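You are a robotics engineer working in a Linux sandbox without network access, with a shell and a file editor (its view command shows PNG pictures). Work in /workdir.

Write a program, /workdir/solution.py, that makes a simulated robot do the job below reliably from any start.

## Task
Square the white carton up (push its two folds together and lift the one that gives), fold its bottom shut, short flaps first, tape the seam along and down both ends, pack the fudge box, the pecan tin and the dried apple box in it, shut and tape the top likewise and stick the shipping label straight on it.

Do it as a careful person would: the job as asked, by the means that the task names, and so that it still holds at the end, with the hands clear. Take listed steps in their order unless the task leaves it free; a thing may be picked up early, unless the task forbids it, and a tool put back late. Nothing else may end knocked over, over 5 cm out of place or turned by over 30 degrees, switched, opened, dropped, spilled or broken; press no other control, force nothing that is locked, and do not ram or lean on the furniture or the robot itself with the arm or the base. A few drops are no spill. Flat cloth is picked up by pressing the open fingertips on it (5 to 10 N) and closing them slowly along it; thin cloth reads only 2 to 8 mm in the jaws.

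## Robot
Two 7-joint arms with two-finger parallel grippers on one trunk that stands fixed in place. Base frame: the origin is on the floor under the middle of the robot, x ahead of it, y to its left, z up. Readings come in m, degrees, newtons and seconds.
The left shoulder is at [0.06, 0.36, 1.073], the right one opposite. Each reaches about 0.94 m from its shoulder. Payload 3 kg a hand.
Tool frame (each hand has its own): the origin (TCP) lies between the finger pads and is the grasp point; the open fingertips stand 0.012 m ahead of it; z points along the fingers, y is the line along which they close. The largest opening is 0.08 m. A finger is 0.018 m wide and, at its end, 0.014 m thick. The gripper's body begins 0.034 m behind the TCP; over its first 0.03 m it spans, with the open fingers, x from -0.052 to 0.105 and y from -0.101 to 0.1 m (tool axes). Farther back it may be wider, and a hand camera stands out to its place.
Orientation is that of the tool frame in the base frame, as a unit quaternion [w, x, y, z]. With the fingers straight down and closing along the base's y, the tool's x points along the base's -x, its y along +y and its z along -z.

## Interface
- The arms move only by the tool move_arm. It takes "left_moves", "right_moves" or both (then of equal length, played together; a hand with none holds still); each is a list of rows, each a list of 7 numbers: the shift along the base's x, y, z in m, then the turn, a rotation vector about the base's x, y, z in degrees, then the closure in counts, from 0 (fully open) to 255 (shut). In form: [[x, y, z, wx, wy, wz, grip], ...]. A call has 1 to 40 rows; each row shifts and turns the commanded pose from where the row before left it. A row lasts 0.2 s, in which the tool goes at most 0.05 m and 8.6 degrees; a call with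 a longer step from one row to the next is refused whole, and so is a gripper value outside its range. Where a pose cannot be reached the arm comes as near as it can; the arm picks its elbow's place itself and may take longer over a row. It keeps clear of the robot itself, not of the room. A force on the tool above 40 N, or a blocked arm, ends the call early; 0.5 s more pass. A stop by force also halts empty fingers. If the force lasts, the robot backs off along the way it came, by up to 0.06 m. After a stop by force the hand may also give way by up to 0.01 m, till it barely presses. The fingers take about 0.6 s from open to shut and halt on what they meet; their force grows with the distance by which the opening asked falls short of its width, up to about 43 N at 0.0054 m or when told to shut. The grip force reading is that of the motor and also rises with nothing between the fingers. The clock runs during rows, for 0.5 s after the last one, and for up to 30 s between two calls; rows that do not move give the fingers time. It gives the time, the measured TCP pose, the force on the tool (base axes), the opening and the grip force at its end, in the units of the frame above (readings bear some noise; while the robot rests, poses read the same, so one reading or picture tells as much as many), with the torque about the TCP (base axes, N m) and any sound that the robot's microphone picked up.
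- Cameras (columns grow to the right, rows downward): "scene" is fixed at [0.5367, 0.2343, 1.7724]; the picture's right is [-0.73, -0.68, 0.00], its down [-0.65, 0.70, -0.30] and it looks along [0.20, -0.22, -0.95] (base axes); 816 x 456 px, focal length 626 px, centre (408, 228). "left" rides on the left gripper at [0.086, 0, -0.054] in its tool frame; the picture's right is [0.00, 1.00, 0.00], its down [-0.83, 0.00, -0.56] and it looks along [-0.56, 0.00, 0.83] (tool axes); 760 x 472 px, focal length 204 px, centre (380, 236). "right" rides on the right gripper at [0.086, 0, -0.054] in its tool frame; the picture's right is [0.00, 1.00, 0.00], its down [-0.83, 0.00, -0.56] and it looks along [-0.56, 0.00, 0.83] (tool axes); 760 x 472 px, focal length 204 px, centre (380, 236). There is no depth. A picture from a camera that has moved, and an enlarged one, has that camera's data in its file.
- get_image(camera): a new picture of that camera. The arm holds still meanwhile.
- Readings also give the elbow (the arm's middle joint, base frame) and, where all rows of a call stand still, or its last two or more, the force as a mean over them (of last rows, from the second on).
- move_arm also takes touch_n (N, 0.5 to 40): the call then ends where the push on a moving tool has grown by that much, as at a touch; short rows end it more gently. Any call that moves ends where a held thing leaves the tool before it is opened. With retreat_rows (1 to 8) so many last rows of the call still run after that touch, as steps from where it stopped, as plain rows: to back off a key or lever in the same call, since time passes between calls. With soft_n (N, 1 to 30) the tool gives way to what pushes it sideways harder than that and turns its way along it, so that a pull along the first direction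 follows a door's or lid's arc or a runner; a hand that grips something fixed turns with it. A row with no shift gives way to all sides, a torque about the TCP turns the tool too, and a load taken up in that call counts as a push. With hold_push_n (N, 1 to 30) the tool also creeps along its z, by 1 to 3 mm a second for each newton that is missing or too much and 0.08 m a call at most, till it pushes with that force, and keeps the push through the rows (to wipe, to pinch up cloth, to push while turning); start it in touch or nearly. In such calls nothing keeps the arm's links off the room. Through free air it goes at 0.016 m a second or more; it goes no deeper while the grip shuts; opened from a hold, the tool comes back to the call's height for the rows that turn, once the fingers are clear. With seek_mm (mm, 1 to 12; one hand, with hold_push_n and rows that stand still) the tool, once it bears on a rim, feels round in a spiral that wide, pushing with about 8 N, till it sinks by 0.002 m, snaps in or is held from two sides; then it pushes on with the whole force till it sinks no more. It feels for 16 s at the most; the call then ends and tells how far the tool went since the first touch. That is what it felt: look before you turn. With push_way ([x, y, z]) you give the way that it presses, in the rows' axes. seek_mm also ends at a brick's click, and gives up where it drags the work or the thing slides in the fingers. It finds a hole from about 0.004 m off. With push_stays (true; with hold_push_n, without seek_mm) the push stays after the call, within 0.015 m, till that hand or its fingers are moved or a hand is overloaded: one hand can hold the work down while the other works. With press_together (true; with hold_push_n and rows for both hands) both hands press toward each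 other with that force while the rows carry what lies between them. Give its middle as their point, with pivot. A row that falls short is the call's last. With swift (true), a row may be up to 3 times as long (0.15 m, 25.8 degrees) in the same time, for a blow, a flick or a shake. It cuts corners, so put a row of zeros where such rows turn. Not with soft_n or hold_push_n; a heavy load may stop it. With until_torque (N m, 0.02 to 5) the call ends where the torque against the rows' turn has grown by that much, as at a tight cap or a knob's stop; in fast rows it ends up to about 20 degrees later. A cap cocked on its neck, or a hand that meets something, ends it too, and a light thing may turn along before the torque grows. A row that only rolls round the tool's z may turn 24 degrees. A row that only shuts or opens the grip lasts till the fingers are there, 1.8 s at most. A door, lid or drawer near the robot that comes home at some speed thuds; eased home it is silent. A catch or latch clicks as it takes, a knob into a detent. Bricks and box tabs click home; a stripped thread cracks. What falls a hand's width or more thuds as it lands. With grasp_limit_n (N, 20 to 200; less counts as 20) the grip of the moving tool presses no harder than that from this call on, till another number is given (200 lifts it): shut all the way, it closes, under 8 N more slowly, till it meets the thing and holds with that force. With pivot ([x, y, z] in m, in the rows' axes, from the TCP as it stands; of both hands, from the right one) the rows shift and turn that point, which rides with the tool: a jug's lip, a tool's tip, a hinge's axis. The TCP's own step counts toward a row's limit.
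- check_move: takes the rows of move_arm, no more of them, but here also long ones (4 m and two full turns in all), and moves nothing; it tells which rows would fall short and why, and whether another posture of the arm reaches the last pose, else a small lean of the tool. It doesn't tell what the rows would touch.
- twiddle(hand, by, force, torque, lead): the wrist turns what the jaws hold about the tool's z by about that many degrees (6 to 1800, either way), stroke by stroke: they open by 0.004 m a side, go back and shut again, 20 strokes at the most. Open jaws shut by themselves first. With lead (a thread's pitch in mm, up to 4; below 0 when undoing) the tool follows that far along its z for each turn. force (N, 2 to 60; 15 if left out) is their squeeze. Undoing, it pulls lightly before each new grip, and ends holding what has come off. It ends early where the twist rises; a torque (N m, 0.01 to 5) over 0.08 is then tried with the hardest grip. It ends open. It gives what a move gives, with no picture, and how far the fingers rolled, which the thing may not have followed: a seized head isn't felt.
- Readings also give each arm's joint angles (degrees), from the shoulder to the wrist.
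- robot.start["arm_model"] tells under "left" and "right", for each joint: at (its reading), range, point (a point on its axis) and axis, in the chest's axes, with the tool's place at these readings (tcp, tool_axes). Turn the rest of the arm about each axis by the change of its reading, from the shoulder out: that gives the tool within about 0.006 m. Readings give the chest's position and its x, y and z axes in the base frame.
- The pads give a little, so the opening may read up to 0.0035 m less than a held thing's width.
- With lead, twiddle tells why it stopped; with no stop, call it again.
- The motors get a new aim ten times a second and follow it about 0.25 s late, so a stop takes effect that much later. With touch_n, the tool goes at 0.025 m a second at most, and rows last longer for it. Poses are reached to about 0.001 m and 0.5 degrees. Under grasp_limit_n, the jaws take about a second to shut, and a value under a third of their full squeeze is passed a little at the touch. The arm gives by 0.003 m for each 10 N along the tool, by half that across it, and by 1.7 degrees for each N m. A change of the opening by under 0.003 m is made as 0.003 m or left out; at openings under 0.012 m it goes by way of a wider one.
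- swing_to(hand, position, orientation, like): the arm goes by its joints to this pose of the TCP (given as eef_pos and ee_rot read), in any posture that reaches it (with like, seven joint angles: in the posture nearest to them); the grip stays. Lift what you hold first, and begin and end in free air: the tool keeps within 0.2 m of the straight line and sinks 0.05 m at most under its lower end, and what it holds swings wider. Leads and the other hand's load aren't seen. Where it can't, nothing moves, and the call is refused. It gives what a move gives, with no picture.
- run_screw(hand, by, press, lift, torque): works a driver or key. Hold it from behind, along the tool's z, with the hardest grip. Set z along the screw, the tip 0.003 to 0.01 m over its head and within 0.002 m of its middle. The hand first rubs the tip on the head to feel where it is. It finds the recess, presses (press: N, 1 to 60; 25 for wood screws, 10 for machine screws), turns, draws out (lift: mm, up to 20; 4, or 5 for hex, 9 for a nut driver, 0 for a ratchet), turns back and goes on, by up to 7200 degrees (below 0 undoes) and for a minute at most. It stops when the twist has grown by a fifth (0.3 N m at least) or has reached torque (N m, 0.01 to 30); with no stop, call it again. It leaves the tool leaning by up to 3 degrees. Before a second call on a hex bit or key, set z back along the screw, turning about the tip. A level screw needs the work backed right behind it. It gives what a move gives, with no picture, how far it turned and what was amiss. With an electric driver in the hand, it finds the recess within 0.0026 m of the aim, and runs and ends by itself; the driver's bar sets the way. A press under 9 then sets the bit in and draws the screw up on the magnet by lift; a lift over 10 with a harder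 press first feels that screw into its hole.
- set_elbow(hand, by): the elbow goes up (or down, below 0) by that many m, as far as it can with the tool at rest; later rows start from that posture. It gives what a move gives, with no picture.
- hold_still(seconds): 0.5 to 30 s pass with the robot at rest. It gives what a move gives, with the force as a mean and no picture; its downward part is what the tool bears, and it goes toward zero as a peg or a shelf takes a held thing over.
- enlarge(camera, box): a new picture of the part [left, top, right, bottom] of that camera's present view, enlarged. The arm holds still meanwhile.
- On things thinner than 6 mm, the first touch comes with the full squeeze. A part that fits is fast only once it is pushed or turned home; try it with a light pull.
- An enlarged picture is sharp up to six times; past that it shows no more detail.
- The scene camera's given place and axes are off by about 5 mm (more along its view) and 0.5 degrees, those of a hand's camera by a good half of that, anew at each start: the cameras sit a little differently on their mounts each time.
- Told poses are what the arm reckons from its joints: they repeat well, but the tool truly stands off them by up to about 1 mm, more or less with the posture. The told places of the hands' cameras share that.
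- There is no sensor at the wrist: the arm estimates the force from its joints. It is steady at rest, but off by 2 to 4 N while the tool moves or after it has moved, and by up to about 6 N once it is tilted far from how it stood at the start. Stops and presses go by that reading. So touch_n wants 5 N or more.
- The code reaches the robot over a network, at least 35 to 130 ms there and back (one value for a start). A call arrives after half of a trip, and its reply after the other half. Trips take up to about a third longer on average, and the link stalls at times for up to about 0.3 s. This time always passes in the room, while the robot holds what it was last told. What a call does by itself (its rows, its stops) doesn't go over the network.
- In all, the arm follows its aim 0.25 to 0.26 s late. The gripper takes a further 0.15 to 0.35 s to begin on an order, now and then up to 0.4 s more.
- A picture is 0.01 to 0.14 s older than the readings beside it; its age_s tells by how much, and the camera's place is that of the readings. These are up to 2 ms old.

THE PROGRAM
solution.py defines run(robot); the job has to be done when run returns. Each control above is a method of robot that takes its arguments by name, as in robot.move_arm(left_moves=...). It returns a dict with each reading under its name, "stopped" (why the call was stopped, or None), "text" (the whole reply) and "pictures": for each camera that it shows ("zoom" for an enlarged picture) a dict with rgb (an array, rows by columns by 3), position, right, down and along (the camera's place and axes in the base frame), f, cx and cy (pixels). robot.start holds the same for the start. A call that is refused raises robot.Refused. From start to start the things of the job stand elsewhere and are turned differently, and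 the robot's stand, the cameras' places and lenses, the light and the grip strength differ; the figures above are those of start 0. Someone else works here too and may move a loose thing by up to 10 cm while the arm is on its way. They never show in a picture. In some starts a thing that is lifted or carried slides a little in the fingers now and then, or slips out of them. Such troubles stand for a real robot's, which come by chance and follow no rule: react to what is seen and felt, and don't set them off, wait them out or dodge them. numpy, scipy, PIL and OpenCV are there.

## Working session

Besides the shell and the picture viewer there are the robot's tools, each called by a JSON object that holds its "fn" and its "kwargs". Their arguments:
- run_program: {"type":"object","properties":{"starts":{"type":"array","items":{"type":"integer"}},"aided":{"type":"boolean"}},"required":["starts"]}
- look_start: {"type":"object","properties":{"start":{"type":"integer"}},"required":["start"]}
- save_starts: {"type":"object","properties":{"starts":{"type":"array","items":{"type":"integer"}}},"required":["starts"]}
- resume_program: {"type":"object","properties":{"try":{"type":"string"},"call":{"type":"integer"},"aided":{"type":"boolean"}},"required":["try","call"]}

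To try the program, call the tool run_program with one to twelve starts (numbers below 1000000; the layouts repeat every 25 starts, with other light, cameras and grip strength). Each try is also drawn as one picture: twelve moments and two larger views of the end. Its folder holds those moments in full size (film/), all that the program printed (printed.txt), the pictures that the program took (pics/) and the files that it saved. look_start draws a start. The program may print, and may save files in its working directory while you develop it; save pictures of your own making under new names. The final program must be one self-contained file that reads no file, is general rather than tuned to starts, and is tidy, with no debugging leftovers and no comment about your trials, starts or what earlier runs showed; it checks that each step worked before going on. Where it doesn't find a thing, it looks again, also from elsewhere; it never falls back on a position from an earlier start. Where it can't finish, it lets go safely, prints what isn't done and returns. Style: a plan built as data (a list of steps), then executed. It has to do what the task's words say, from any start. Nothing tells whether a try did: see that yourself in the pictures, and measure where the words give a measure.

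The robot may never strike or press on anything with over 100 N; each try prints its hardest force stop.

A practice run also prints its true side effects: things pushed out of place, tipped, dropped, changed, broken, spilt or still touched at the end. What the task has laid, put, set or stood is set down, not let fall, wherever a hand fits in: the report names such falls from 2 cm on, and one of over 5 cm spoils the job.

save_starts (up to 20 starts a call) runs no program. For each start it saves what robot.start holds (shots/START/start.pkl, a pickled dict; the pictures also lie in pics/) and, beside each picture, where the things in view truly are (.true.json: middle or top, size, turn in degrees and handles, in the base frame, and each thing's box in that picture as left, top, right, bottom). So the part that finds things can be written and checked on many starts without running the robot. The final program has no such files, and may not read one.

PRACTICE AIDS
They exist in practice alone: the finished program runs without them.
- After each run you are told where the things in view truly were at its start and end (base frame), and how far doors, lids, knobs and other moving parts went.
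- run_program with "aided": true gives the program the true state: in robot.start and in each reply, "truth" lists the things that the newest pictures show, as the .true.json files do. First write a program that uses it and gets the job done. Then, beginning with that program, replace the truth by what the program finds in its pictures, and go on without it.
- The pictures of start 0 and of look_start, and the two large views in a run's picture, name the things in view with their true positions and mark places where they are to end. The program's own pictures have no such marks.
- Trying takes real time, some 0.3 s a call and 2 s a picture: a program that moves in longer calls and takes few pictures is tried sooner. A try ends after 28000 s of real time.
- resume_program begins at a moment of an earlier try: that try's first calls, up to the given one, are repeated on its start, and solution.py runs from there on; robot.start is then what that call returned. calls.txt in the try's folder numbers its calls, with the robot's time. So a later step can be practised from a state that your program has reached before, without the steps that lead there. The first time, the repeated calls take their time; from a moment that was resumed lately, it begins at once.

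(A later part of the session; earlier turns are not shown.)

```bash
cd /workdir && ls && wc -l src/*.py && cat src/a_base.py
```

```text
__pycache__
brief.sh
dev
devk.py
devu.py
last.sh
lay.py
mk.py
mk.sh
mont.py
pics
runs
shots
solution.py
src
start0
tab.py
v
  377 src/a_base.py
  478 src/b_see.py
  132 src/c_poses.py
  550 src/d_job.py
   12 src/e_run.py
 1549 total
"""Square up a flat carton, shut and tape its bottom, pack it, shut and tape its top and label it.

Lengths are in metres and angles in degrees. Heights count from the table top. Each thing has its
own frame (a Place); in the carton's, x runs across it away from the robot and y along it to the left.
"""
import math
from collections import Counter, namedtuple
from contextlib import suppress
from functools import partial
from itertools import islice

import cv2
import numpy as np
from scipy.spatial.transform import Rotation

X, Y, Z = np.eye(3)
LEFT, RIGHT = 1, -1
HANDS = (LEFT, RIGHT)
NAME = {LEFT: "left", RIGHT: "right"}
TABLE_TOP = 0.74 * Z


class Trouble(Exception):
    """A step did not go as it should."""


# ---------------------------------------------------------------- geometry

def cos(angle):
    return math.cos(math.radians(angle))


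def sin(angle):
    return math.sin(math.radians(angle))


def wrap(angle, period=360):
    return (angle + period / 2) % period - period / 2


def vec(*values):
    return np.array(values, float)


def unit(v):
    return v / np.linalg.norm(v)


def rot(axis, angle):
    return cv2.Rodrigues(axis * math.radians(angle))[0]


def rotvec(R):
    return Rotation.from_matrix(R).as_rotvec(degrees=True)


def sweep(start, end, step):
    """Evenly spaced values from start to end, at most step apart."""
    return np.linspace(start, end, math.ceil(abs(end - start) / step) + 1)


def lean(side, angle):
    """Tool axes of a hand that leans out to that side from upright, its camera on the inside."""
    along = -Z * cos(angle) - side * Y * sin(angle)
    camera = Z * sin(angle) - side * Y * cos(angle)
    return np.column_stack([camera, np.cross(along, camera), along])


def reaching(angle):
    """Tool axes of a hand that points along x by that angle from straight down, its camera ahead."""
    return rot(Z, -90) @ lean(RIGHT, angle)


def block(xs, ys, zs):
    return np.array([(x, y, z) for x in xs for y in ys for z in zs], float)


def lattice(sides, spacing):
    return block(*(sweep(*ends, spacing) for ends in sides))


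def drum(x, y, radius, zs):
    return np.array([(x + radius * cos(a), y + radius * sin(a), z) for a in range(0, 360, 20) for z in zs])


class Pose(namedtuple("Pose", "p R w")):
    """A hand's position, axes and jaw opening."""

    def moved(self, shift):
        return Pose(self.p + shift, self.R, self.w)

    def turned(self, R):
        return Pose(R @ self.p, R @ self.R, self.w)

    def backed(self, distance):
        return self.moved(-distance * self.R[:, 2])

    def jaws(self, opening):
        return Pose(self.p, self.R, opening)


class Place(namedtuple("Place", "x y yaw")):
    """A frame that lies on the table."""

    def point(self, p):
        return np.asarray(p) @ rot(Z, self.yaw).T + (self.x, self.y, 0)

    def local(self, p):
        return (np.asarray(p) - (self.x, self.y, 0)) @ rot(Z, self.yaw)

    def pose(self, pose):
        return pose.turned(rot(Z, self.yaw)).moved((self.x, self.y, 0))

    def shifted(self, x, y, turn=0):
        return Place(*self.point((x, y, 0))[:2], self.yaw + turn)

    def toward(self, other, part):
        return Place(*(a + (b - a) * part for a, b in zip(self, other)))

    def distance(self, other):
        return math.hypot(self[0] - other[0], self[1] - other[1])


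BASE = Place(0, 0, 0)


# ---------------------------------------------------------------- the robot

TIP, PAD, FINGER, OPEN = 0.0115, 0.009, 0.014, 0.08
HAND_BODY = [
    ((-0.022, 0.022), (-0.103, 0.103), (-0.11, -0.037)),
    ((-0.052, -0.028), (-0.016, 0.016), (-0.083, -0.048)),
    ((0.072, 0.112), (-0.016, 0.016), (-0.088, -0.052)),
    ((-0.042, 0.042), (-0.042, 0.042), (-0.29, -0.11)),
]
ELBOW_OUT = vec(-40, 40, 45, 105, 70, 60, 35)
POSTURES = [ELBOW_OUT, vec(0, 45, 0, 85, 0, 50, -40), vec(0, 45, 0, 85, 0, 50, -160)]


def finger_blocks(opening):
    half = opening / 2
    return [((-PAD, PAD), (side * (half + inner), side * (half + outer)), zs) for side in (1, -1)
            for inner, outer, zs in ((0, FINGER, (-0.008, TIP)), (0.005, 0.025, (-0.04, -0.02)))]


def tip_at(point, R, edge, opening):
    """The pose that puts the line x = edge of the fingertips at the point."""
    return Pose(point - R @ vec(edge, 0, TIP), R, opening)


def jacobian(tool, points, axes):
    return np.vstack([np.cross(axes, tool - points).T, 0.3 * axes.T])


class Arm:
    """An arm's kinematics."""

    def __init__(self, model, chest, chest_axes):
        turn = np.array(chest_axes, float).T
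        self.zero = np.array(model["at"], float)
        self.low, self.high = np.array(model["range"], float).T + ((2,), (-2,))
        self.points = np.array(model["point"]) @ turn.T + chest
        self.axes = np.array([unit(turn @ axis) for axis in model["axis"]])
        self.tcp = turn @ model["tcp"] + chest
        self.tool = Rotation.from_matrix(turn @ np.array(model["tool_axes"]).T).as_matrix()
        self.shoulder = self.points[0]

    def forward(self, joints):
        """The tool's position and axes, and each joint's point and axis."""
        R, shift = np.eye(3), np.zeros(3)
        points, axes = np.empty((2, 7, 3))
        for i, angle in enumerate(joints - self.zero):
            points[i], axes[i] = R @ self.points[i] + shift, R @ self.axes[i]
            R = R @ rot(self.axes[i], angle)
            shift = points[i] - R @ self.points[i]
        return R @ self.tcp + shift, R @ self.tool, points, axes

    def solve(self, pose, joints, rounds=25, keep_elbow=False):
        """Joint angles near the given ones that reach the pose, and by how much they miss it."""
        joints = np.array(joints, float)
        for _ in range(rounds):
            p, R, points, axes = self.forward(joints)
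            error = np.r_[pose.p - p, 0.3 * cv2.Rodrigues(pose.R @ R.T)[0].ravel()]
            miss = np.linalg.norm(error)
            if miss < 3e-4:
                break
            error *= min(1, 0.08 / miss)
            rates = jacobian(p, points, axes)
            rates[:, 2] *= not keep_elbow
            for _ in range(2):
                change = rates.T @ np.linalg.solve(rates @ rates.T + 4e-4 * np.eye(6), error)
                stuck = np.where(change < 0, joints <= self.low, joints >= self.high)
                if not stuck.any():
                    break
                rates[:, stuck] = 0
            joints = np.clip(joints + np.degrees(change), self.low, self.high)
        return joints, miss

    def margin(self, joints):
        return np.minimum(joints - self.low, self.high - joints).min()

    def follow(self, poses, joints):
        """The joint angles after tracking the poses, and the strain of that: over 1 it is awkward."""
        strain = 0
        for pose in poses:
            reached, miss = self.solve(pose, joints)
            leap, margin = np.abs(reached - joints).max(), self.margin(reached)
            strain = max(strain, 2000 * max(0, miss - 0.0005) + 0.1 * max(0, leap - 25) + 0.15 * max(0, 15 - margin))
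            joints = reached
        return joints, strain

    def swivel(self, pose, joints, way):
        """The postures for the pose that follow one another as the elbow swings one way."""
        postures, heading = [], way * np.eye(7)[2]
        for _ in range(12):
            p, _, points, axes = self.forward(joints)
            idle = np.linalg.svd(jacobian(p, points, axes))[2][-1]
            heading = idle * np.sign(idle @ heading)
            joints, miss = self.solve(pose, np.clip(joints + 15 * heading, self.low, self.high))
            if miss > 0.001:
                break
            postures.append(joints)
        return postures

    def reaches(self, pose):
        """Whether some posture takes the pose well within the joints' ranges."""
        found = (self.solve(pose, start, 50) for start in POSTURES)
        return self.slack(pose) > 0.004 and any(miss < 0.001 and self.margin(joints) > 6 for joints, miss in found)

    def slack(self, pose):
        """How much farther the arm could stretch at this pose."""
        to_shoulder = (self.shoulder - pose.backed(0.21).p) @ pose.R
        return 0.718 - math.hypot(math.hypot(*to_shoulder[:2]) - 0.088, to_shoulder[2])


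def between(start, end, long_way=False):
    """Poses that tip the tool over by the shortest way and roll it the short or the long way round."""
    axis = np.cross(start.R[:, 2], end.R[:, 2])
    tilt = math.degrees(math.atan2(np.linalg.norm(axis), start.R[:, 2] @ end.R[:, 2]))
    axis = unit(axis) if tilt > 1e-3 else X
    roll = rotvec((rot(axis, tilt) @ start.R).T @ end.R)[2]
    roll -= 360 * np.sign(roll) * long_way
    count = int(max(np.linalg.norm(end.p - start.p) / 0.045, math.hypot(tilt, roll) / 8.3)) + 1
    return [Pose(start.p + (end.p - start.p) * part, rot(axis, tilt * part) @ start.R @ rot(Z, roll * part), end.w)
            for part in np.arange(1, count + 1) / count]


def line(poses):
    return [pose for start, end in zip(poses, poses[1:]) for pose in between(start, end)]


def over(start, goal, height=0.28):
    """The corners of a way to the goal that keeps at least so high."""
    return [pose.moved(Z * (height - pose.p[2])) for pose in (start, goal) if pose.p[2] < height - 0.01] + [goal]


class Rig:
    """The robot's controls, in terms of poses."""

    def __init__(self, robot):
        self.robot, self.reading = robot, robot.start
        chest = np.array(robot.start["chest position"]) - TABLE_TOP
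        self.arms = {h: Arm(robot.start["arm_model"][NAME[h]], chest, robot.start["chest axes"]) for h in HANDS}
        self.aim = {h: self.pose(h) for h in HANDS}

    def read(self, hand, key):
        return np.array(self.reading[f"{NAME[hand]}_{key}"], float)

    def pose(self, hand):
        R = Rotation.from_quat(np.roll(self.read(hand, "ee_rot"), -1)).as_matrix()
        return Pose(self.read(hand, "eef_pos") - TABLE_TOP, R, self.opening(hand))

    def opening(self, hand):
        return float(self.read(hand, "gripper_width"))

    def joints(self, hand):
        return self.read(hand, "joint angles")

    def force(self, hand):
        return self.read(hand, "force")

    def give(self, hand):
        """How far the hand is held off its aim."""
        return self.pose(hand).p - self.aim[hand].p

    def resync(self, hands):
        for hand in hands:
            self.aim[hand] = self.pose(hand).jaws(self.aim[hand].w)

    def note(self, reading):
        self.reading = reading
        if reading["stopped"]:
            self.resync(HANDS)
            raise Trouble(f"a move was stopped ({reading['stopped']})")

    def move(self, place, paths, step=0.04, turn=8, **options):
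        """Take each hand in straight lines through its poses, which are given in the place's frame."""
        rows = {hand: [] for hand in paths}
        for i in range(max(map(len, paths.values()))):
            legs = {}
            for hand, path in paths.items():
                start, end = self.aim[hand], place.pose(path[min(i, len(path) - 1)])
                legs[hand], self.aim[hand] = np.r_[end.p - start.p, rotvec(end.R @ start.R.T)], end
            count = max(math.ceil(max(np.linalg.norm(leg[:3]) / step, np.linalg.norm(leg[3:]) / turn, 1) - 1e-6)
                        for leg in legs.values())
            for hand, leg in legs.items():
                closure = float(np.clip(255 * (1 - self.aim[hand].w / OPEN), 0, 255))
                rows[hand] += [(leg / count).tolist() + [closure]] * count
        for first in range(0, max(map(len, rows.values())), 40):
            moves = {f"{NAME[hand]}_moves": rows[hand][first:first + 40] for hand in paths}
            self.note(self.robot.move_arm(**moves, **options))
        short = [hand for hand in paths if np.linalg.norm(self.give(hand)) > 0.025]
        if short:
            self.resync(short)
            raise Trouble(f"the {NAME[short[0]]} hand fell short of its aim")

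    def route(self, hand, poses, then=(), direct=False):
        """A way through the poses that suits the joints, also for the poses that follow then, and its strain."""
        legs = list(zip([self.aim[hand], *poses], poses))
        turning = np.argmax([np.linalg.norm(rotvec(end.R @ start.R.T)) for start, end in legs])
        choices = []
        for long_way in (False, True):
            path = [pose for index, leg in enumerate(legs) for pose in between(*leg, long_way and index == turning)]
            joints, strain = self.arms[hand].follow(path + line([poses[-1], *then]), self.joints(hand))
            choices.append((strain + 2.5 * long_way + 0.3 * max(0, abs(joints[6] + 45) - 150), long_way, path, strain))
            if direct or choices[0][0] < 2.5:
                break
        return min(choices)[2:]

    def fly(self, place, paths, direct=False, then=()):
        """Go fast through free air."""
        self.move(BASE, {hand: self.route(hand, [place.pose(pose) for pose in path], then, direct)[0]
                         for hand, path in paths.items()}, 0.049, 8.5)

    def swing(self, hand, pose, like):
        """Go by the joints to the pose, in the posture nearest to the given one, if there is a way to it."""
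        orientation = np.roll(Rotation.from_matrix(pose.R).as_quat(), 1)
        with suppress(self.robot.Refused):
            self.note(self.robot.swing_to(hand=NAME[hand], position=(pose.p + TABLE_TOP).tolist(),
                                          orientation=orientation.tolist(), like=like.tolist()))
            self.aim[hand] = pose.jaws(self.aim[hand].w)

    def limber(self, hand, poses):
        """Swing the elbow to where it suits the coming poses best."""
        arm, joints, start = self.arms[hand], self.joints(hand), self.aim[hand]
        path = line([start, *poses])
        least, best = arm.follow(path, joints)[1] - 1, []
        for way in (1, -1) if least > 0 else ():
            postures = arm.swivel(start, joints, way)
            for count in range(2, len(postures) + 1, 2):
                if (cost := arm.follow(path, postures[count - 1])[1] + 0.05 * count) < least:
                    least, best = cost, postures[:count]
        for posture in best[::-6][::-1]:
            self.swing(hand, start, posture)

    def shift(self, hand, by, step=0.04):
        self.move(BASE, {hand: [self.aim[hand].moved(by)]}, step)

    def grip(self, hands, opening, **options):
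        self.move(BASE, {hand: [self.aim[hand].jaws(opening)] for hand in hands}, **options)

    def solids(self, camera):
        """The parts of the robot that may stand in the view of a hand's camera."""
        parts = []
        for hand in HANDS:
            pose, joints = self.pose(hand), self.arms[hand].forward(self.joints(hand))[2]
            fingers = [block(*sides) for sides in finger_blocks(pose.w)]
            near = [np.vstack(fingers[:2]), np.vstack(fingers[2:])]
            if hand != camera:
                near += [block(*sides) for sides in HAND_BODY]
                bulk = block(*[(-0.06, 0.06)] * 3)
                parts.append(np.vstack([joints[3] + bulk, joints[5] + bulk]))
            parts += [points @ pose.R.T + pose.p for points in near]
        return parts

    def picture(self, hand):
        return self.robot.get_image(camera=NAME[hand])["pictures"][NAME[hand]]
```

```bash
cd /workdir && cat src/b_see.py
```

```text
# ---------------------------------------------------------------- the things

WHITE, RED, PURPLE, BLUE, GREEN, YELLOW, ORANGE, SLATE, DARK, HIDDEN = range(10)
TABLE_HUE = (0.6, -0.12)
# A colour's hue is (log red/green, log blue/green).
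HUES = [(WHITE, (0.02, -0.05)), (RED, TABLE_HUE), (PURPLE, (0.47, 0.6)), (BLUE, (-0.3, 0.4)), (GREEN, (-0.5, -0.5)),
        (YELLOW, (0.3, -1.1)), (YELLOW, (0.15, -0.75)), (ORANGE, (0.5, -0.75)), (SLATE, (-0.11, 0.15))]


def votes(pro, neutral=()):
    """For each colour, how it speaks for a thing being at a pixel."""
    table = -np.ones(HIDDEN + 1, np.float32)
    table[[HIDDEN, *neutral]] = 0
    table[list(pro)] = 1
    return table


FUDGE, TIN, APPLE, GUN, FEEDER = "fudge box", "pecan tin", "dried apple box", "tape gun", "label feeder"
GOODS = {FUDGE: (0.1, 0.052, 0.036), TIN: (0.056, 0.056, 0.062), APPLE: (0.085, 0.05, 0.04)}
BODY = {name: [block((-0.5, 0.5), (-0.5, 0.5), (0, 1)) * size] for name, size in GOODS.items()}
# The gun's frame has its origin under the roll's hub and x along the handle; the feeder's is that of its label.
HANDLE = block((-0.183, -0.056), (-0.0366, -0.0146), (0.012, 0.046))
ROLLER = vec(0.112, -0.0596, 0.029)
LABEL = block((-0.057, 0.057), (-0.038, 0.038), [0.075])
FEEDER_BODY = [block((-0.033, 0.085), (-0.06, 0.06), (0, 0.075)), LABEL]
# A stance is a way in which a thing can rest: how it is tipped over, and the turn after which it looks the same.
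FLAT = np.eye(3)
BOX_STANCES = [(FLAT, 180), (rot(X, 90), 180), (rot(X, 90) @ rot(Z, 90), 180)]
# layers: (convex solids, colour votes) to match in pictures; body: blocks to keep clear of.
Kind = namedtuple("Kind", "layers body stances")
KINDS = {
    GUN: Kind([([HANDLE, drum(0.006, 0, 0.036, [0.058])], votes([BLUE], [WHITE, SLATE]))],
              [HANDLE, block((-0.06, 0.053), (-0.053, 0.053), (0, 0.058)), block((0.04, 0.124), (-0.073, -0.02), (0, 0.058))],
              [(FLAT, 360)]),
    FUDGE: Kind([(BODY[FUDGE], votes([PURPLE], [WHITE, SLATE, DARK]))], BODY[FUDGE], BOX_STANCES),
    TIN: Kind([([drum(0, 0, 0.028, (0, 0.062))], votes([GREEN, YELLOW], [WHITE, DARK, ORANGE]))],
              BODY[TIN], [(FLAT, 1), (rot(Y, 90), 180)]),
    APPLE: Kind([(BODY[APPLE], votes([YELLOW], [WHITE, DARK, ORANGE]))], BODY[APPLE], BOX_STANCES),
    FEEDER: Kind([(FEEDER_BODY, votes([SLATE, DARK], [WHITE, BLUE])), ([LABEL], 2 * votes([WHITE]))], FEEDER_BODY, [(FLAT, 360)]),
}


class Placed:
    """What has a place on the table as its first three fields."""

    @property
    def place(self):
        return Place(*self[:3])

    def at(self, place, **changes):
        return self._replace(**place._asdict(), **changes)


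class Thing(Placed, namedtuple("Thing", "x y yaw lift roll pitch stance name")):
    """A loose thing: its place, how far it is raised and tilted by what it rests on, and the number of its stance."""

    @classmethod
    def flat(cls, name, place):
        return cls(*place, 0, 0, 0, 0, name)

    @property
    def period(self):
        return KINDS[self.name].stances[self.stance][1]

    @property
    def size(self):
        kind = KINDS[self.name]
        return np.ptp(np.vstack(kind.body) @ kind.stances[self.stance][0].T, axis=0)

    def pose(self, pose):
        """A pose that is given for the thing at rest at the origin, where the thing is now."""
        middle = Z * self.size[2] / 2
        return self.place.pose(pose.moved(-middle).turned(rot(X, self.roll) @ rot(Y, self.pitch)).moved(middle + self.lift * Z))

    def solids(self, parts=None):
        kind = KINDS[self.name]
        tipped, body = kind.stances[self.stance][0], np.vstack(kind.body)
        middle = Z * body[:, 2].max() / 2
        frame = self.pose(Pose(-Z * ((body - middle) @ tipped[2]).min(), tipped, 0))
        return [(part - middle) @ frame.R.T + frame.p for part in parts or kind.body]

    def roof(self):
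        """Points all over the thing's top."""
        spans = [np.transpose([part.min(axis=0), part.max(axis=0)]) for part in self.at(BASE).solids()]
        return self.place.point(np.vstack([lattice((xs, ys, (top, top)), 0.012) for xs, ys, (_, top) in spans]))


LENGTH, WIDTH, FLAP, BOARD = 0.22, 0.15, 0.075, 0.0035
END, SIDE = LENGTH / 2 + BOARD, WIDTH / 2 + BOARD
ON_FLAPS, ON_BOTTOM = 0.176, 0.1035
# The outline of a finger as its hand's camera sees it, in tool axes from the pad's face.
FINGER_OUTLINE = np.array([(-PAD, 0, -0.0056), (-PAD, 0.009, -0.0056), (PAD, 0.009, -0.0056), (PAD, 0.009, 0.0089), (PAD, 0, 0.0089),
                           (PAD, FINGER, 0.0089), (PAD, FINGER, -0.0056), (PAD, 0.0265, -0.0236)])
PANEL = block((-1, 1), (0, 1), (0, 1))
EDGES = np.array([((u, v, 0.7), X) for v in (0, 1) for u in sweep(-0.875, 0.875, 0.125)]
                 + [((u, v, 0.7), Y) for u in (-1, 1) for v in sweep(0.125, 0.875, 0.125)])
# An edge that two panels share counts once.
OWN_EDGES = np.array([[(index % 4 < 2 or abs(u) < 1) and (index < 4 or v > 0) for u, v, _ in EDGES[:, 0]] for index in range(8)])
# Changes to try in fitting: shifts, a turn, turns that leave one end wall where it is, the shear, and each flap.
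CARTON_STEPS = np.insert(np.diag((0.005, 0.005, 1.5, 3, 5, 5, 5, 5)), [3], [(side * 0.006, 0, 3, -3, 0, 0, 0, 0) for side in HANDS], 0)
DOUBT = vec(0, 0, 1.5, 1.5, 0.45, 0.45, 0.45, 0.45)
CARD_VOTES = votes([WHITE, ORANGE], [DARK, SLATE, PURPLE, GREEN, YELLOW, BLUE])


class Carton(Placed, namedtuple("Carton", "x y yaw shear near far left right rim lying")):
    """The carton: its place, the angle of its corners, how far each flap at its mouth is folded in,
    the height of their hinges when it stands, and whether it lies with its mouth toward -x."""

    @property
    def spread(self):
        """Whether it stands with its flaps bent out, ready for packing."""
        return not self.lying and max(self.left, self.right) < -20

    def holds(self, thing):
        return self.rim == ON_BOTTOM and (abs(self.place.local((thing.x, thing.y, 0))) < (SIDE, END, 1)).all()

    def panels(self):
        """For the four walls and then their flaps: the middle of the foot, and the half width, height and thickness."""
        across = vec(sin(self.shear), -cos(self.shear), 0) * WIDTH / 2
        along, outward = Y * LENGTH / 2, vec(cos(self.shear), sin(self.shear), 0)
        walls, flaps = [], []
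        for middle, half, normal, angle, drop in (
                (-across, along, -X, self.near, 0), (across, along, X, self.far, 0),
                (along, across, outward, self.left, 0.004), (-along, across, -outward, self.right, 0.004)):
            up, face = Z * cos(angle) - normal * sin(angle), normal * cos(angle) + Z * sin(angle)
            walls.append((middle, half, self.rim * Z, BOARD * normal))
            flaps.append((middle + (self.rim - drop) * Z, 0.98 * half, FLAP * up, BOARD * face))
        panels = np.array(walls + flaps)
        if self.lying:
            panels = panels @ rot(Y, 90)
            panels[:, 0] += (self.rim + FLAP) / 2, 0, across[0] + BOARD
        return self.place.point(panels[:, 0]), panels[:, 1:] @ rot(Z, self.yaw).T

    def solids(self, hollow=False):
        feet, sizes = self.panels()
        corners = feet[:, None] + PANEL @ sizes
        return list(corners) if hollow else [np.vstack(corners[:4]), *corners[4:]]

    def edges(self, eye):
        """Points on the panels' edges that show from the eye, and each edge's direction there."""
        feet, sizes = self.panels()
        points, ways = (feet[:, None] + EDGES[:, 0] @ sizes)[OWN_EDGES], (EDGES[:, 1] @ sizes)[OWN_EDGES]
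        start, end = ((p - feet[:, None]) @ np.linalg.inv(sizes) - (0, 0.5, 0.5) for p in (eye, points))
        part = start[..., 2:] / (start - end + 1e-9)[..., 2:]
        crossed = (abs(start + part * (end - start)) < (1, 0.5, 1)) & (0 < part) & (part < 0.99)
        shown = ~crossed.all(axis=2).any(axis=0)
        return points[shown], ways[shown]


# ---------------------------------------------------------------- seeing

class View:
    """A picture, sorted into colours."""

    def __init__(self, picture, hidden):
        rgb = cv2.GaussianBlur(picture["rgb"].astype(np.float32), (0, 0), 0.7) + 4
        self.rgb = cv2.resize(rgb, None, fx=2, fy=2)
        self.eye = np.array(picture["position"]) - TABLE_TOP
        self.axes = np.array([picture["right"], picture["down"], picture["along"]], float)
        self.focal, self.centre = 2 * picture["f"], 2 * vec(picture["cx"], picture["cy"]) - 0.5
        self.hidden = self.cover(hidden, 10)
        self.hidden[int(self.centre[1] + 0.74 * self.focal):] = True
        shade = cv2.GaussianBlur(np.log(self.rgb[..., 1]), (0, 0), 1.2)
        self.slopes = np.dstack([*np.gradient(shade), ~self.hidden])
        self.colours = None

    def hues(self):
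        return np.log(self.rgb[..., ::2] / self.rgb[..., 1:2])

    def table_light(self):
        """The colour cast and the brightness that the red table top shows."""
        seen = ~self.hidden[::4, ::4]
        hues, bright = self.hues()[::4, ::4][seen], self.rgb[::4, ::4, 0][seen]
        reddish = abs(hues[:, 1] - TABLE_HUE[1]) < 0.35
        table = reddish & (hues[:, 0] > np.percentile(hues[reddish, 0], 95) - 0.2)
        return np.median(hues[table], axis=0) - TABLE_HUE, np.median(bright[table])

    def sort_colours(self, cast, brightness):
        ticks = (np.arange(128) - 63.5) / 32
        gaps = [np.add.outer((ticks - red) ** 2, (ticks - blue) ** 2) for _, (red, blue) in HUES]
        nearest = np.array([colour for colour, _ in HUES], np.uint8)[np.argmin(gaps, axis=0)]
        index = np.clip((self.hues() - np.float32(cast)) * 32 + 64, 0, 127).astype(np.uint8)
        self.colours = nearest[index[..., 0], index[..., 1]]
        self.colours[(self.colours == WHITE) & (self.rgb[..., 1] < 0.55 * brightness)] = DARK
        self.colours[(self.colours == SLATE) & (self.rgb[..., 1] > 0.9 * brightness)] = WHITE
        self.colours[self.hidden] = HIDDEN

    def project(self, points):
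        seen = (points - self.eye) @ self.axes.T
        return self.centre + self.focal * seen[..., :2] / np.maximum(seen[..., 2:], 0.02)

    def draw(self, mask, solids, corner=(0, 0)):
        for points in solids:
            outline = cv2.convexHull(np.rint((self.project(points) - corner) * 16).astype(np.int32))
            cv2.fillConvexPoly(mask, outline, 1, shift=4)
        return mask

    def cover(self, solids, margin=0):
        """The pixels that the solids cover."""
        ahead = [points for points in solids if ((points - self.eye) @ self.axes[2]).max() > 0.02]
        mask = self.draw(np.zeros(self.rgb.shape[:2], np.uint8), ahead)
        return cv2.dilate(mask, np.ones((2 * margin + 1,) * 2)) > 0

    def sample(self, image, points, outside=0):
        """The image's values where a grid of points shows."""
        return cv2.remap(image, self.project(points).astype(np.float32), None, cv2.INTER_NEAREST,
                         borderMode=cv2.BORDER_CONSTANT, borderValue=outside)

    def contrast(self, points, ways, robot=False):
        """How well the picture bears out edges that run these ways through the points."""
        run = self.project(points + 0.01 * ways) - self.project(points)
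        down, right, seen = self.sample(self.slopes, points[None])[0].T
        slope = abs(right * run[:, 1] - down * run[:, 0]) / (np.linalg.norm(run, axis=1) + 1e-9)
        return (slope / (slope + (0.1 if robot else 0.012)) - 0.45) @ np.maximum(seen, robot)

    def mount_error(self, pose):
        """How far a hand's camera sits off its stated place, in tool axes, going by where the open fingers show."""
        corners = FINGER_OUTLINE + pose.w / 2 * Y
        marks = np.array([(start + part * way, way) * vec(1, side, 1) for start, way in zip(corners, np.diff(corners, axis=0))
                          for part in sweep(0.15, 0.85, 0.14) for side in (1, -1)]) @ pose.R.T

        def score(error):
            return self.contrast(marks[:, 0] + pose.p - pose.R @ error, marks[:, 1], robot=True) - 2e4 * error @ error

        return climb(score, max(block(*[sweep(-0.009, 0.009, 0.0015)] * 3), key=score), 0.001 * np.eye(3), 4)[0]

    def ground(self):
        """Where each pixel's ray meets the table's plane."""
        columns, rows = np.meshgrid(*(np.arange(n, dtype=np.float32) for n in self.rgb.shape[1::-1]))
        rays = np.dstack([columns - self.centre[0], rows - self.centre[1], np.full_like(rows, self.focal)]) @ self.axes
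        return self.eye + rays * (self.eye[2] / np.maximum(-rays[..., 2:], 1))


class Evidence:
    """The votes of the pixels of one picture around some solids."""

    def __init__(self, view, ballot, solids, margin):
        points = np.vstack(solids)
        self.view, self.pixel = view, max((points.mean(0) - view.eye) @ view.axes[2], 0.05) / view.focal
        pixels, size = view.project(points), np.array(ballot.shape[::-1])
        self.corner = np.clip(pixels.min(0) - margin / self.pixel, 0, size - 2).astype(int)
        end = np.clip(pixels.max(0) + margin / self.pixel, self.corner + 2, size).astype(int)
        self.ballot = ballot[self.corner[1]:end[1], self.corner[0]:end[0]]
        self.soft = cv2.GaussianBlur(self.ballot, (0, 0), 2)

    def mask(self, solids):
        return self.view.draw(np.zeros(self.soft.shape, np.uint8), solids, self.corner)

    def score(self, solids):
        """The area that speaks for the solids less that against them, in square centimetres."""
        mask = self.mask(solids)
        return cv2.mean(self.soft, mask)[0] * cv2.countNonZero(mask) * (100 * self.pixel) ** 2

    def tally(self, solids):
        """Pixel counts: for and against inside the outline, all inside, and for and against just outside."""
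        mask = self.mask(solids)
        rim, band = (cv2.dilate(mask, np.ones((2 * int(width / self.pixel) + 1,) * 2)) for width in (0.003, 0.012))
        inside, outside = self.ballot[mask > 0], self.ballot[band > rim]
        return vec((inside > 0).sum(), (inside < 0).sum(), inside.size, (outside > 0).sum(), (outside < 0).sum())


# Shares of the pixels: for a thing and against it inside its outline, and for it just outside.
Match = namedtuple("Match", "pro contra spill")


def match(evidence, solids):
    pro, contra, inside, spill, clean = sum(item.tally(solids) for item in evidence)
    return Match(pro / (inside + 1), contra / (inside + 1), spill / (spill + clean + 1))


def climb(score, start, steps, levels):
    """Pattern search for the values with the highest score, by steps that halve from level to level."""
    best, steps = np.array(start, float), np.vstack([steps, -steps])
    top = score(best)
    for level in range(levels):
        for _ in range(10):
            before = best
            for change in steps / 2 ** level:
                if change.any() and (value := score(best + change)) > top:
                    best, top = best + change, value
            if best is before:
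                break
            if (value := score(2 * best - before)) > top:
                best, top = 2 * best - before, value
    return best, top


def fit_thing(guess, layers, fallen):
    """The score and the state of the thing near the guess that best fits the evidence for its layers."""
    def score(values):
        thing = Thing(*values, *guess[6:])
        area = sum(item.score(parts) for solids, items in layers for parts in [thing.solids(solids)] for item in items)
        sunk = max(0, -min(part[:, 2].min() for part in thing.solids())) if fallen else 0
        return area - abs(area) * (0.03 * bool(guess.stance) + abs(values[3:]) @ (0.5, 0.001, 0.001) + 5 * sunk)

    steps = np.diag((0.02, 0.02, 14 * (guess.period > 1), 0.02, 14, 14))
    start = max((climb(score, guess._replace(yaw=yaw)[:6], steps[:3], 2) for yaw in range(0, guess.period, 30)), key=lambda end: end[1])[0]
    if fallen:
        rays = [item.view.eye - (*start[:2], 0) for item in layers[0][1]]
        steps = np.vstack([steps] + [0.02 * vec(x / z, y / z, 0, 1, 0, 0) for x, y, z in rays])
    values, top = climb(score, start, steps if fallen else steps[:3] / 4, 5)
    return top, Thing(*values, *guess[6:])._replace(yaw=wrap(values[2], guess.period))


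CELL = 0.005
GRID = np.dstack(np.meshgrid(np.arange(0.2, 1.35, CELL), np.arange(-0.95, 1.15, CELL), 0.0, indexing="ij"))


def cells(chart, points):
    """The values of a chart of the table under the points."""
    index = np.clip(np.rint((points[..., :2] - GRID[0, 0, :2]) / CELL), 0, np.array(chart.shape) - 1).astype(int)
    return chart[index[..., 0], index[..., 1]]


def footprint(points):
    corners = np.rint((points[:, 1::-1] - GRID[0, 0, 1::-1]) / CELL * 16).astype(np.int32)
    return cv2.fillConvexPoly(np.zeros(GRID.shape[:2], np.uint8), cv2.convexHull(corners), 1, shift=4) > 0


def depth(region):
    """How far each cell lies inside the region."""
    return cv2.distanceTransform(region.astype(np.uint8), cv2.DIST_L2, 5) * CELL


def patches(region, width, area):
    """The parts of a region that are at least so wide and so large."""
    opened = cv2.morphologyEx(region.astype(np.uint8), cv2.MORPH_OPEN, np.ones((round(width / CELL),) * 2))
    _, labels, stats, _ = cv2.connectedComponentsWithStats(opened)
    return (labels > 0) & (stats[labels, cv2.CC_STAT_AREA] * CELL ** 2 > area)


class Scene:
    """What is known of the table and the things on it."""

    def __init__(self, rig):
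        self.rig, self.light, self.mount_errors = rig, {}, {hand: [] for hand in HANDS}
        self.things, self.carton = {}, None
        self.table = self.clutter = np.zeros(GRID.shape[:2], bool)

    def look(self, *hands):
        views = []
        for hand in hands:
            view, pose, errors = View(self.rig.picture(hand), self.rig.solids(hand)), self.rig.pose(hand), self.mount_errors[hand]
            if hand not in self.light:
                self.light[hand] = view.table_light()
            if len(errors) < 5 and pose.w > 0.075:
                errors.append(view.mount_error(pose))
            view.eye += pose.R @ np.median(errors, axis=0)
            view.sort_colours(*self.light[hand])
            views.append(view)
        return views

    def bodies(self, but=()):
        parts = [part for name, thing in self.things.items() if name not in but for part in thing.solids()]
        return parts + (self.carton.solids(self.carton.spread) if self.carton and "carton" not in but else [])

    def heights(self, but=(), margin=0.01):
        """A chart of how high things stand on the table."""
        chart = np.minimum(1.6 * depth(self.clutter) + 0.02 * self.clutter, 0.3 * ("clutter" not in but)).astype(np.float32)
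        for points in self.bodies(but):
            chart = np.maximum(chart, footprint(points) * np.float32(points[:, 2].max()))
        return cv2.dilate(chart, cv2.getStructuringElement(cv2.MORPH_ELLIPSE, (2 * round(margin / CELL) + 1,) * 2))

    def heights_of(self, name):
        return self.heights(but=[other for other in (*KINDS, "carton", "clutter") if other != name])

    def chart_table(self, views):
        red = np.any([view.sample(view.colours, GRID, HIDDEN) == RED for view in views], axis=0)
        top = patches(red, 0.025, 0.01) | self.table
        if not top.any():
            raise Trouble("the table is not in sight")
        self.table = footprint(GRID[top])

    def chart_clutter(self, views):
        """Chart whatever stands on the table besides the things of the job."""
        bare, taken = np.zeros((2, *GRID.shape[:2]), bool)
        for view in views:
            colours = view.sample(np.where(view.cover(self.bodies(), 8), np.uint8(HIDDEN), view.colours), GRID, HIDDEN)
            bare |= colours == RED
            taken |= (colours != RED) & (colours != HIDDEN)
        self.clutter = patches(taken & ~bare & (depth(self.table) > 0.025), 0.015, 0.0005)

    def peaks(self, views, ballots, height, size, near):
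        """The likeliest spots on the table for a thing of that size."""
        charts = [view.sample(np.maximum(ballot, 0), GRID + height * Z) for view, ballot in zip(views, ballots)]
        chart = cv2.blur((np.max(charts, axis=0) + np.mean(charts, axis=0)) * (self.table & ~self.clutter), (round(size / CELL),) * 2)
        if near:
            chart[np.linalg.norm(GRID[..., :2] - near[:2], axis=2) > 0.15] = 0
        spots, floor = [], 0.2 * chart.max()
        while len(spots) < 4 and chart.max() > floor:
            spots.append(GRID[np.unravel_index(chart.argmax(), chart.shape)][:2])
            chart[np.linalg.norm(GRID[..., :2] - spots[-1], axis=2) < 1.3 * size] = 0
        return spots

    def ballots(self, views, table, name):
        """Each picture's votes on a thing, without those that the other things account for."""
        ballots, carton = [], self.carton
        for view in views:
            ballot, covered = table[view.colours], view.cover(self.bodies([name]), 2)
            telling = np.isin(view.colours, (PURPLE, GREEN, BLUE))
            if name in GOODS:
                yellow = view.cover(self.bodies([name, FUDGE, FEEDER, "carton"]), 2)
                if carton and not carton.spread:
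                    yellow |= view.cover(carton.solids(), 2)
                telling |= ~yellow
            ballots.append(ballot * (~covered | (view.colours == RED) | (telling & (ballot > 0))))
        return ballots

    def seek(self, name, views, anywhere=False, fallen=False):
        """Find a thing in the pictures and note how it lies; tell whether it was found.

        One that has fallen may rest in any way and on anything."""
        kind, last = KINDS[name], None if anywhere else self.things.get(name)
        ballots = [self.ballots(views, table, name) for _, table in kind.layers]
        outline, lift, found = np.vstack(kind.layers[0][0]), last.lift if last else 0, []
        for spot in self.peaks(views, ballots[0], lift + 0.8 * outline[:, 2].max(), np.ptp(outline[:, 1]), last):
            around = [Place(*spot, yaw).point(outline + lift * Z) for yaw in range(0, 360, 45)]
            layers = [(solids, [Evidence(view, ballot, around, 0.04) for view, ballot in zip(views, layer)])
                      for (solids, _), layer in zip(kind.layers, ballots)]
            stances = range(len(kind.stances)) if fallen else [last.stance if last else 0]
            thing = max(fit_thing(Thing(*spot, 0, lift, 0, 0, stance, name), layers, fallen) for stance in stances)[1]
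            fits = [match(items, thing.solids(solids)) for solids, items in layers]
            if min(fit.pro for fit in fits) > 0.15:
                found.append((fits[-1].pro - 2 * fits[-1].contra - 1.5 * fits[-1].spill, thing))
        quality, thing = max(found, default=(0, None))
        if quality > 0.05:
            self.things[name] = thing
        return quality > 0.05

    def fit_carton(self, views, guesses, flat=False):
        """The carton near one of the guesses that best fits the pictures, and how well it does."""
        plain = (depth(self.table) > 0.01) & (depth(~self.clutter) > 0.015)
        around = [part for guess in guesses for part in guess.solids()]
        evidence = [Evidence(view, np.where(cells(plain, view.ground()), ballot, np.minimum(ballot, 0)), around, 0.14)
                    for view, ballot in zip(views, self.ballots(views, CARD_VOTES, "carton"))]
        results = []
        for guess in guesses:
            def outline(values, guess=guess):
                solids = Carton(*values, *guess[8:]).solids()
                return sum(item.score(solids) for item in evidence) - np.sqrt(1 + abs(values - guess[:8])) @ DOUBT

            def score(values, guess=guess, outline=outline):
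                carton = Carton(*values, *guess[8:])
                return outline(values) + 0.4 * sum(view.contrast(*carton.edges(view.eye)) for view in views)

            values, top = climb(outline, guess[:8], 8 * CARTON_STEPS[:3], 7 if flat else 4)
            if not flat:
                values = max((climb(score, start, CARTON_STEPS[:6], 2)[0] for start in (values, guess[:8])), key=score)
                for flap in np.eye(8, dtype=bool)[4:]:
                    values = max([values] + [np.where(flap, angle, values) for angle in range(-70, 106, 5)], key=score)
                values, top = climb(score, values, CARTON_STEPS, 4)
            results.append((top, Carton(*values, *guess[8:])))
        carton = max(results)[1]
        return carton, match(evidence, carton.solids())

    def seek_flat_carton(self, views):
        """Find the flat carton, and by the slits between its flaps which way round it lies."""
        found = []
        for spot in self.peaks(views, self.ballots(views, votes([WHITE]), "carton"), 0, 0.22, None):
            guesses = [Carton(*spot, yaw, 2, 0, 0, 0, 0, ON_FLAPS, True) for yaw in (-40, 0, 40)]
            carton, fit = self.fit_carton(views, guesses, flat=True)
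            if fit.pro > 0.4 and fit.contra < 0.08 and fit.spill < 0.25:
                found.append((fit.spill + fit.contra, carton))
        if not found:
            return False
        carton = min(found)[1]
        carton = carton._replace(yaw=wrap(carton.yaw, 180))
        slit = {}
        for side in HANDS:
            ys = side * (LENGTH - WIDTH) / 2 + np.arange(-0.015, 0.015, 0.001)
            lines = carton.place.point([[(end * x, y, 0.01) for y in ys] for end in (1, -1) for x in sweep(0.06, 0.115, 0.005)])
            rows = np.vstack([view.sample(view.rgb[..., 1] * ~view.hidden, lines) for view in views])
            rows = rows[rows.min(axis=1) > 0]
            slit[side] = np.median(1 - rows.min(axis=1) / np.median(rows, axis=1)) if len(rows) else 0.15
        self.carton = carton._replace(yaw=carton.yaw - 180 * (slit[RIGHT] > slit[LEFT]))
        return True
```

```bash
cd /workdir && cat src/c_poses.py
```

```text
# ---------------------------------------------------------------- hand poses, in the frames of the things

SURVEY = {LEFT: Pose(vec(0.66, 0.52, 0.42), lean(LEFT, 34), OPEN), RIGHT: Pose(vec(0.66, -0.2, 0.42), lean(RIGHT, 34), OPEN)}
HOME = {LEFT: Pose(vec(0.05, 0.25, 0.3), lean(LEFT, 65), OPEN), RIGHT: Pose(vec(-0.07, -0.25, 0.3), lean(RIGHT, 65), OPEN)}
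FOLD = (LENGTH + WIDTH) / 2
# While the carton rises: its shear, the squeeze, and the lean and height of the left hand.
RISE = np.array([(2, 0.009, 20, 0.0055), (7, 0.009, 20, 0.0055), (10, 0.008, 20, 0.0055), (16, 0.005, 20, 0.0055),
                 (25, 0.004, 25, 0.007), (40, 0.003, 35, 0.0125), (55, 0.002, 45, 0.022), (70, 0.002, 55, 0.03),
                 (80, 0.001, 62, 0.035), (90, 0.0005, 62, 0.035)])
DRAGGING = tip_at(vec(0, 0.13, 0.002), lean(LEFT, 0), 0, 0.07)
GUN_GRASP = Pose(vec(-0.095, -0.0256, 0.035), reaching(30), 0.06)
PACKING_TILT = 12
# Where each of the goods goes: along the carton, the height it stands on, and how the hand dips in sideways.
SLOTS = {FUDGE: (-0.037, 0.005, -20), TIN: (0.04, 0.009, 0), APPLE: (-0.05, 0.044, 0)}


def both(path):
    return {side: path(side) for side in HANDS}


def squaring(shear, slide, gap=0):
    """Both hands at the folds of a rising carton, in the frame it had when flat."""
    squeeze, tilt, height = (np.interp(shear, RISE[:, 0], column) for column in RISE.T[1:])
    slid = slide * max(0, 1 - cos(shear) / cos(40))
    inset = (height * cos(shear) / sin(shear) if shear > 30 else 0) - BOARD * sin(shear)
    foot = FOLD - slid - inset - squeeze + gap
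    head = FOLD - LENGTH - slid - WIDTH * cos(shear) - BOARD * sin(shear) + squeeze - gap
    return {LEFT: tip_at(vec(0, foot, height), lean(LEFT, tilt), PAD, 0.03),
            RIGHT: tip_at(vec(0, head, 0.0035 + 0.146 * sin(shear)), lean(RIGHT, 20), PAD, 0.03)}


def locking(angle, gap=0):
    """The shut left fingers as they fold in the near short flap of the squared, lying carton."""
    along, normal = vec(-cos(angle), -sin(angle), 0), vec(-sin(angle), cos(angle), 0)
    R = rot(Z, max(15, (angle - 30) * 0.62)) @ lean(LEFT, 72)
    corners = block((-PAD, PAD), (-FINGER, FINGER), [0]) @ R.T
    point = vec(-0.0455, LENGTH / 2, 0.095) + 0.06 * along + normal * (BOARD + gap - (corners @ normal).min())
    return tip_at(point, R, 0, 0)


def lifting(rim, angle, opening, lift=0):
    """The left hand on the upper flap of a lying carton that is turned up by the angle."""
    half = (rim + FLAP) / 2
    pinch = Pose(vec(SIDE - BOARD / 2, 0.06, half - 0.011), lean(LEFT, 40), opening).turned(rot(Y, angle - 90))
    return pinch.moved(Z * (SIDE * cos(angle) + half * sin(angle) + lift))


def clasping(side, angle, squeeze, lift=0):
    """A hand on an end wall of the carton that is turned from its flaps onto its side by the angle."""
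    point = rot(Y, angle) @ vec(-0.05, side * (END - squeeze), 0.06) + Z * (SIDE * sin(angle) + 0.09 * cos(angle) + lift)
    roll = rot(Y, angle - 75)
    return tip_at(point + PAD * roll @ Z, roll @ lean(side, 81), PAD, 0.02)


def pushing_in(side, rim, angle, gap=0):
    """Fingertips on the outside of a short flap."""
    along, normal = vec(0, -side * sin(angle), cos(angle)), vec(0, side * cos(angle), sin(angle))
    R = lean(side, 70)
    gap += BOARD + max(0, -2 * PAD * R[:, 0] @ normal)
    point = vec(0, side * LENGTH / 2, rim - 0.003) + along * np.interp(angle, (-65, 0), (0.056, 0.036)) + gap * normal
    return tip_at(point, R, -PAD, 0.05)


def pushing_out(side, rim, angle, gap=0):
    """Fingertips on the inside of a short flap that is folded out by the angle."""
    along, normal = vec(0, side * sin(angle), cos(angle)), vec(0, -side * cos(angle), sin(angle))
    point = vec(0, side * LENGTH / 2, rim - 0.005) + 0.058 * along + normal * (gap + 0.006 * cos(min(90, 3 * angle)))
    return tip_at(point, lean(side, 20), -PAD, 0.04)


def bridging(rim, y, z):
    """The open left hand, with a finger over each short flap."""
    return tip_at(vec(0.005, y, rim + z), rot(Z, 180) @ reaching(18), -PAD, OPEN)


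def pinching(side, carton, angle, opening, tilt, out=0):
    """The left hand on the end of the far long flap, or the right one on that of the near one."""
    hinge = vec(side * WIDTH / 2, side * (0.096 + out - WIDTH / 2 * cos(carton.shear)), carton.rim + 0.0005)
    return Pose(vec(side * BOARD / 2, 0, 0.058), lean(side, tilt), opening).turned(rot(Y, -side * angle)).moved(hinge)


def holding(rim, z, opening, out=0):
    """The right hand over the end of the seam, with a finger on each long flap."""
    return tip_at(vec(0, -0.085 - out, rim + z), lean(RIGHT, 55), -PAD, opening)


def nudging(side, rim, angle, half, offset, gap=0):
    """Shut fingers against a wall near its corner, for turning the carton on the spot."""
    R = lean(LEFT, 25) if side == LEFT else rot(Z, -30) @ lean(RIGHT, 35)
    normal = side * rot(Z, angle) @ X
    along = np.cross(Z, normal)
    tips = block((-PAD, PAD), (-FINGER, FINGER), (-0.008, TIP)) @ R.T
    point = normal * (half + gap - (tips @ normal).min()) + along * (offset - tips.mean(0) @ along)
    return Pose(point + Z * (rim - 0.022 - tips[:, 2].min()), R, 0)


def rolling(grasp, y, z, slant):
    """The hand that has the gun's roller at (0, y, z) and its handle slanted to the left from upright."""
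    axes = np.column_stack([vec(0, -sin(slant), -cos(slant)), vec(0, -cos(slant), sin(slant)), -X])
    return grasp.jaws(0).moved(-ROLLER).turned(axes).moved(vec(0, y, z))


def nipping(x, z, pitch, opening):
    """Jaws above one another that point along x and down by the pitch."""
    return Pose(vec(x, 0, z), reaching(90 - pitch) @ rot(Z, 90), opening)


HAND_POINTS = np.vstack([lattice(sides, 0.02) for sides in HAND_BODY])


def hand_points(pose):
    return np.vstack([HAND_POINTS] + [block(*sides) for sides in finger_blocks(pose.w)]) @ pose.R.T + pose.p


def ceiling(points):
    """A chart of how high a thing may stand without meeting the points."""
    chart = np.ones(GRID.shape[:2], np.float32)
    np.minimum.at(chart.reshape(-1), cells(np.arange(chart.size).reshape(chart.shape), points), points[:, 2])
    return cv2.erode(chart, np.ones((5, 5)))


# How low the carton and the hands come around the place where it is worked on.
WORK_ROOM = np.vstack([lattice((xs, ys, (z, z)), 0.015) for xs, ys, z in [
    ((-0.14, 0.14), (-0.14, 0.14), 0.0),
    ((-0.08, 0.08), (-0.19, 0.19), 0.05),
    ((-0.08, 0.08), (-0.21, 0.21), 0.015),
    ((-0.12, -0.06), (-0.26, 0.26), 0.045),
    ((-0.24, -0.14), (-0.22, -0.12), 0.03),
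    ((0.14, 0.22), (0.12, 0.22), 0.05),
]])
```

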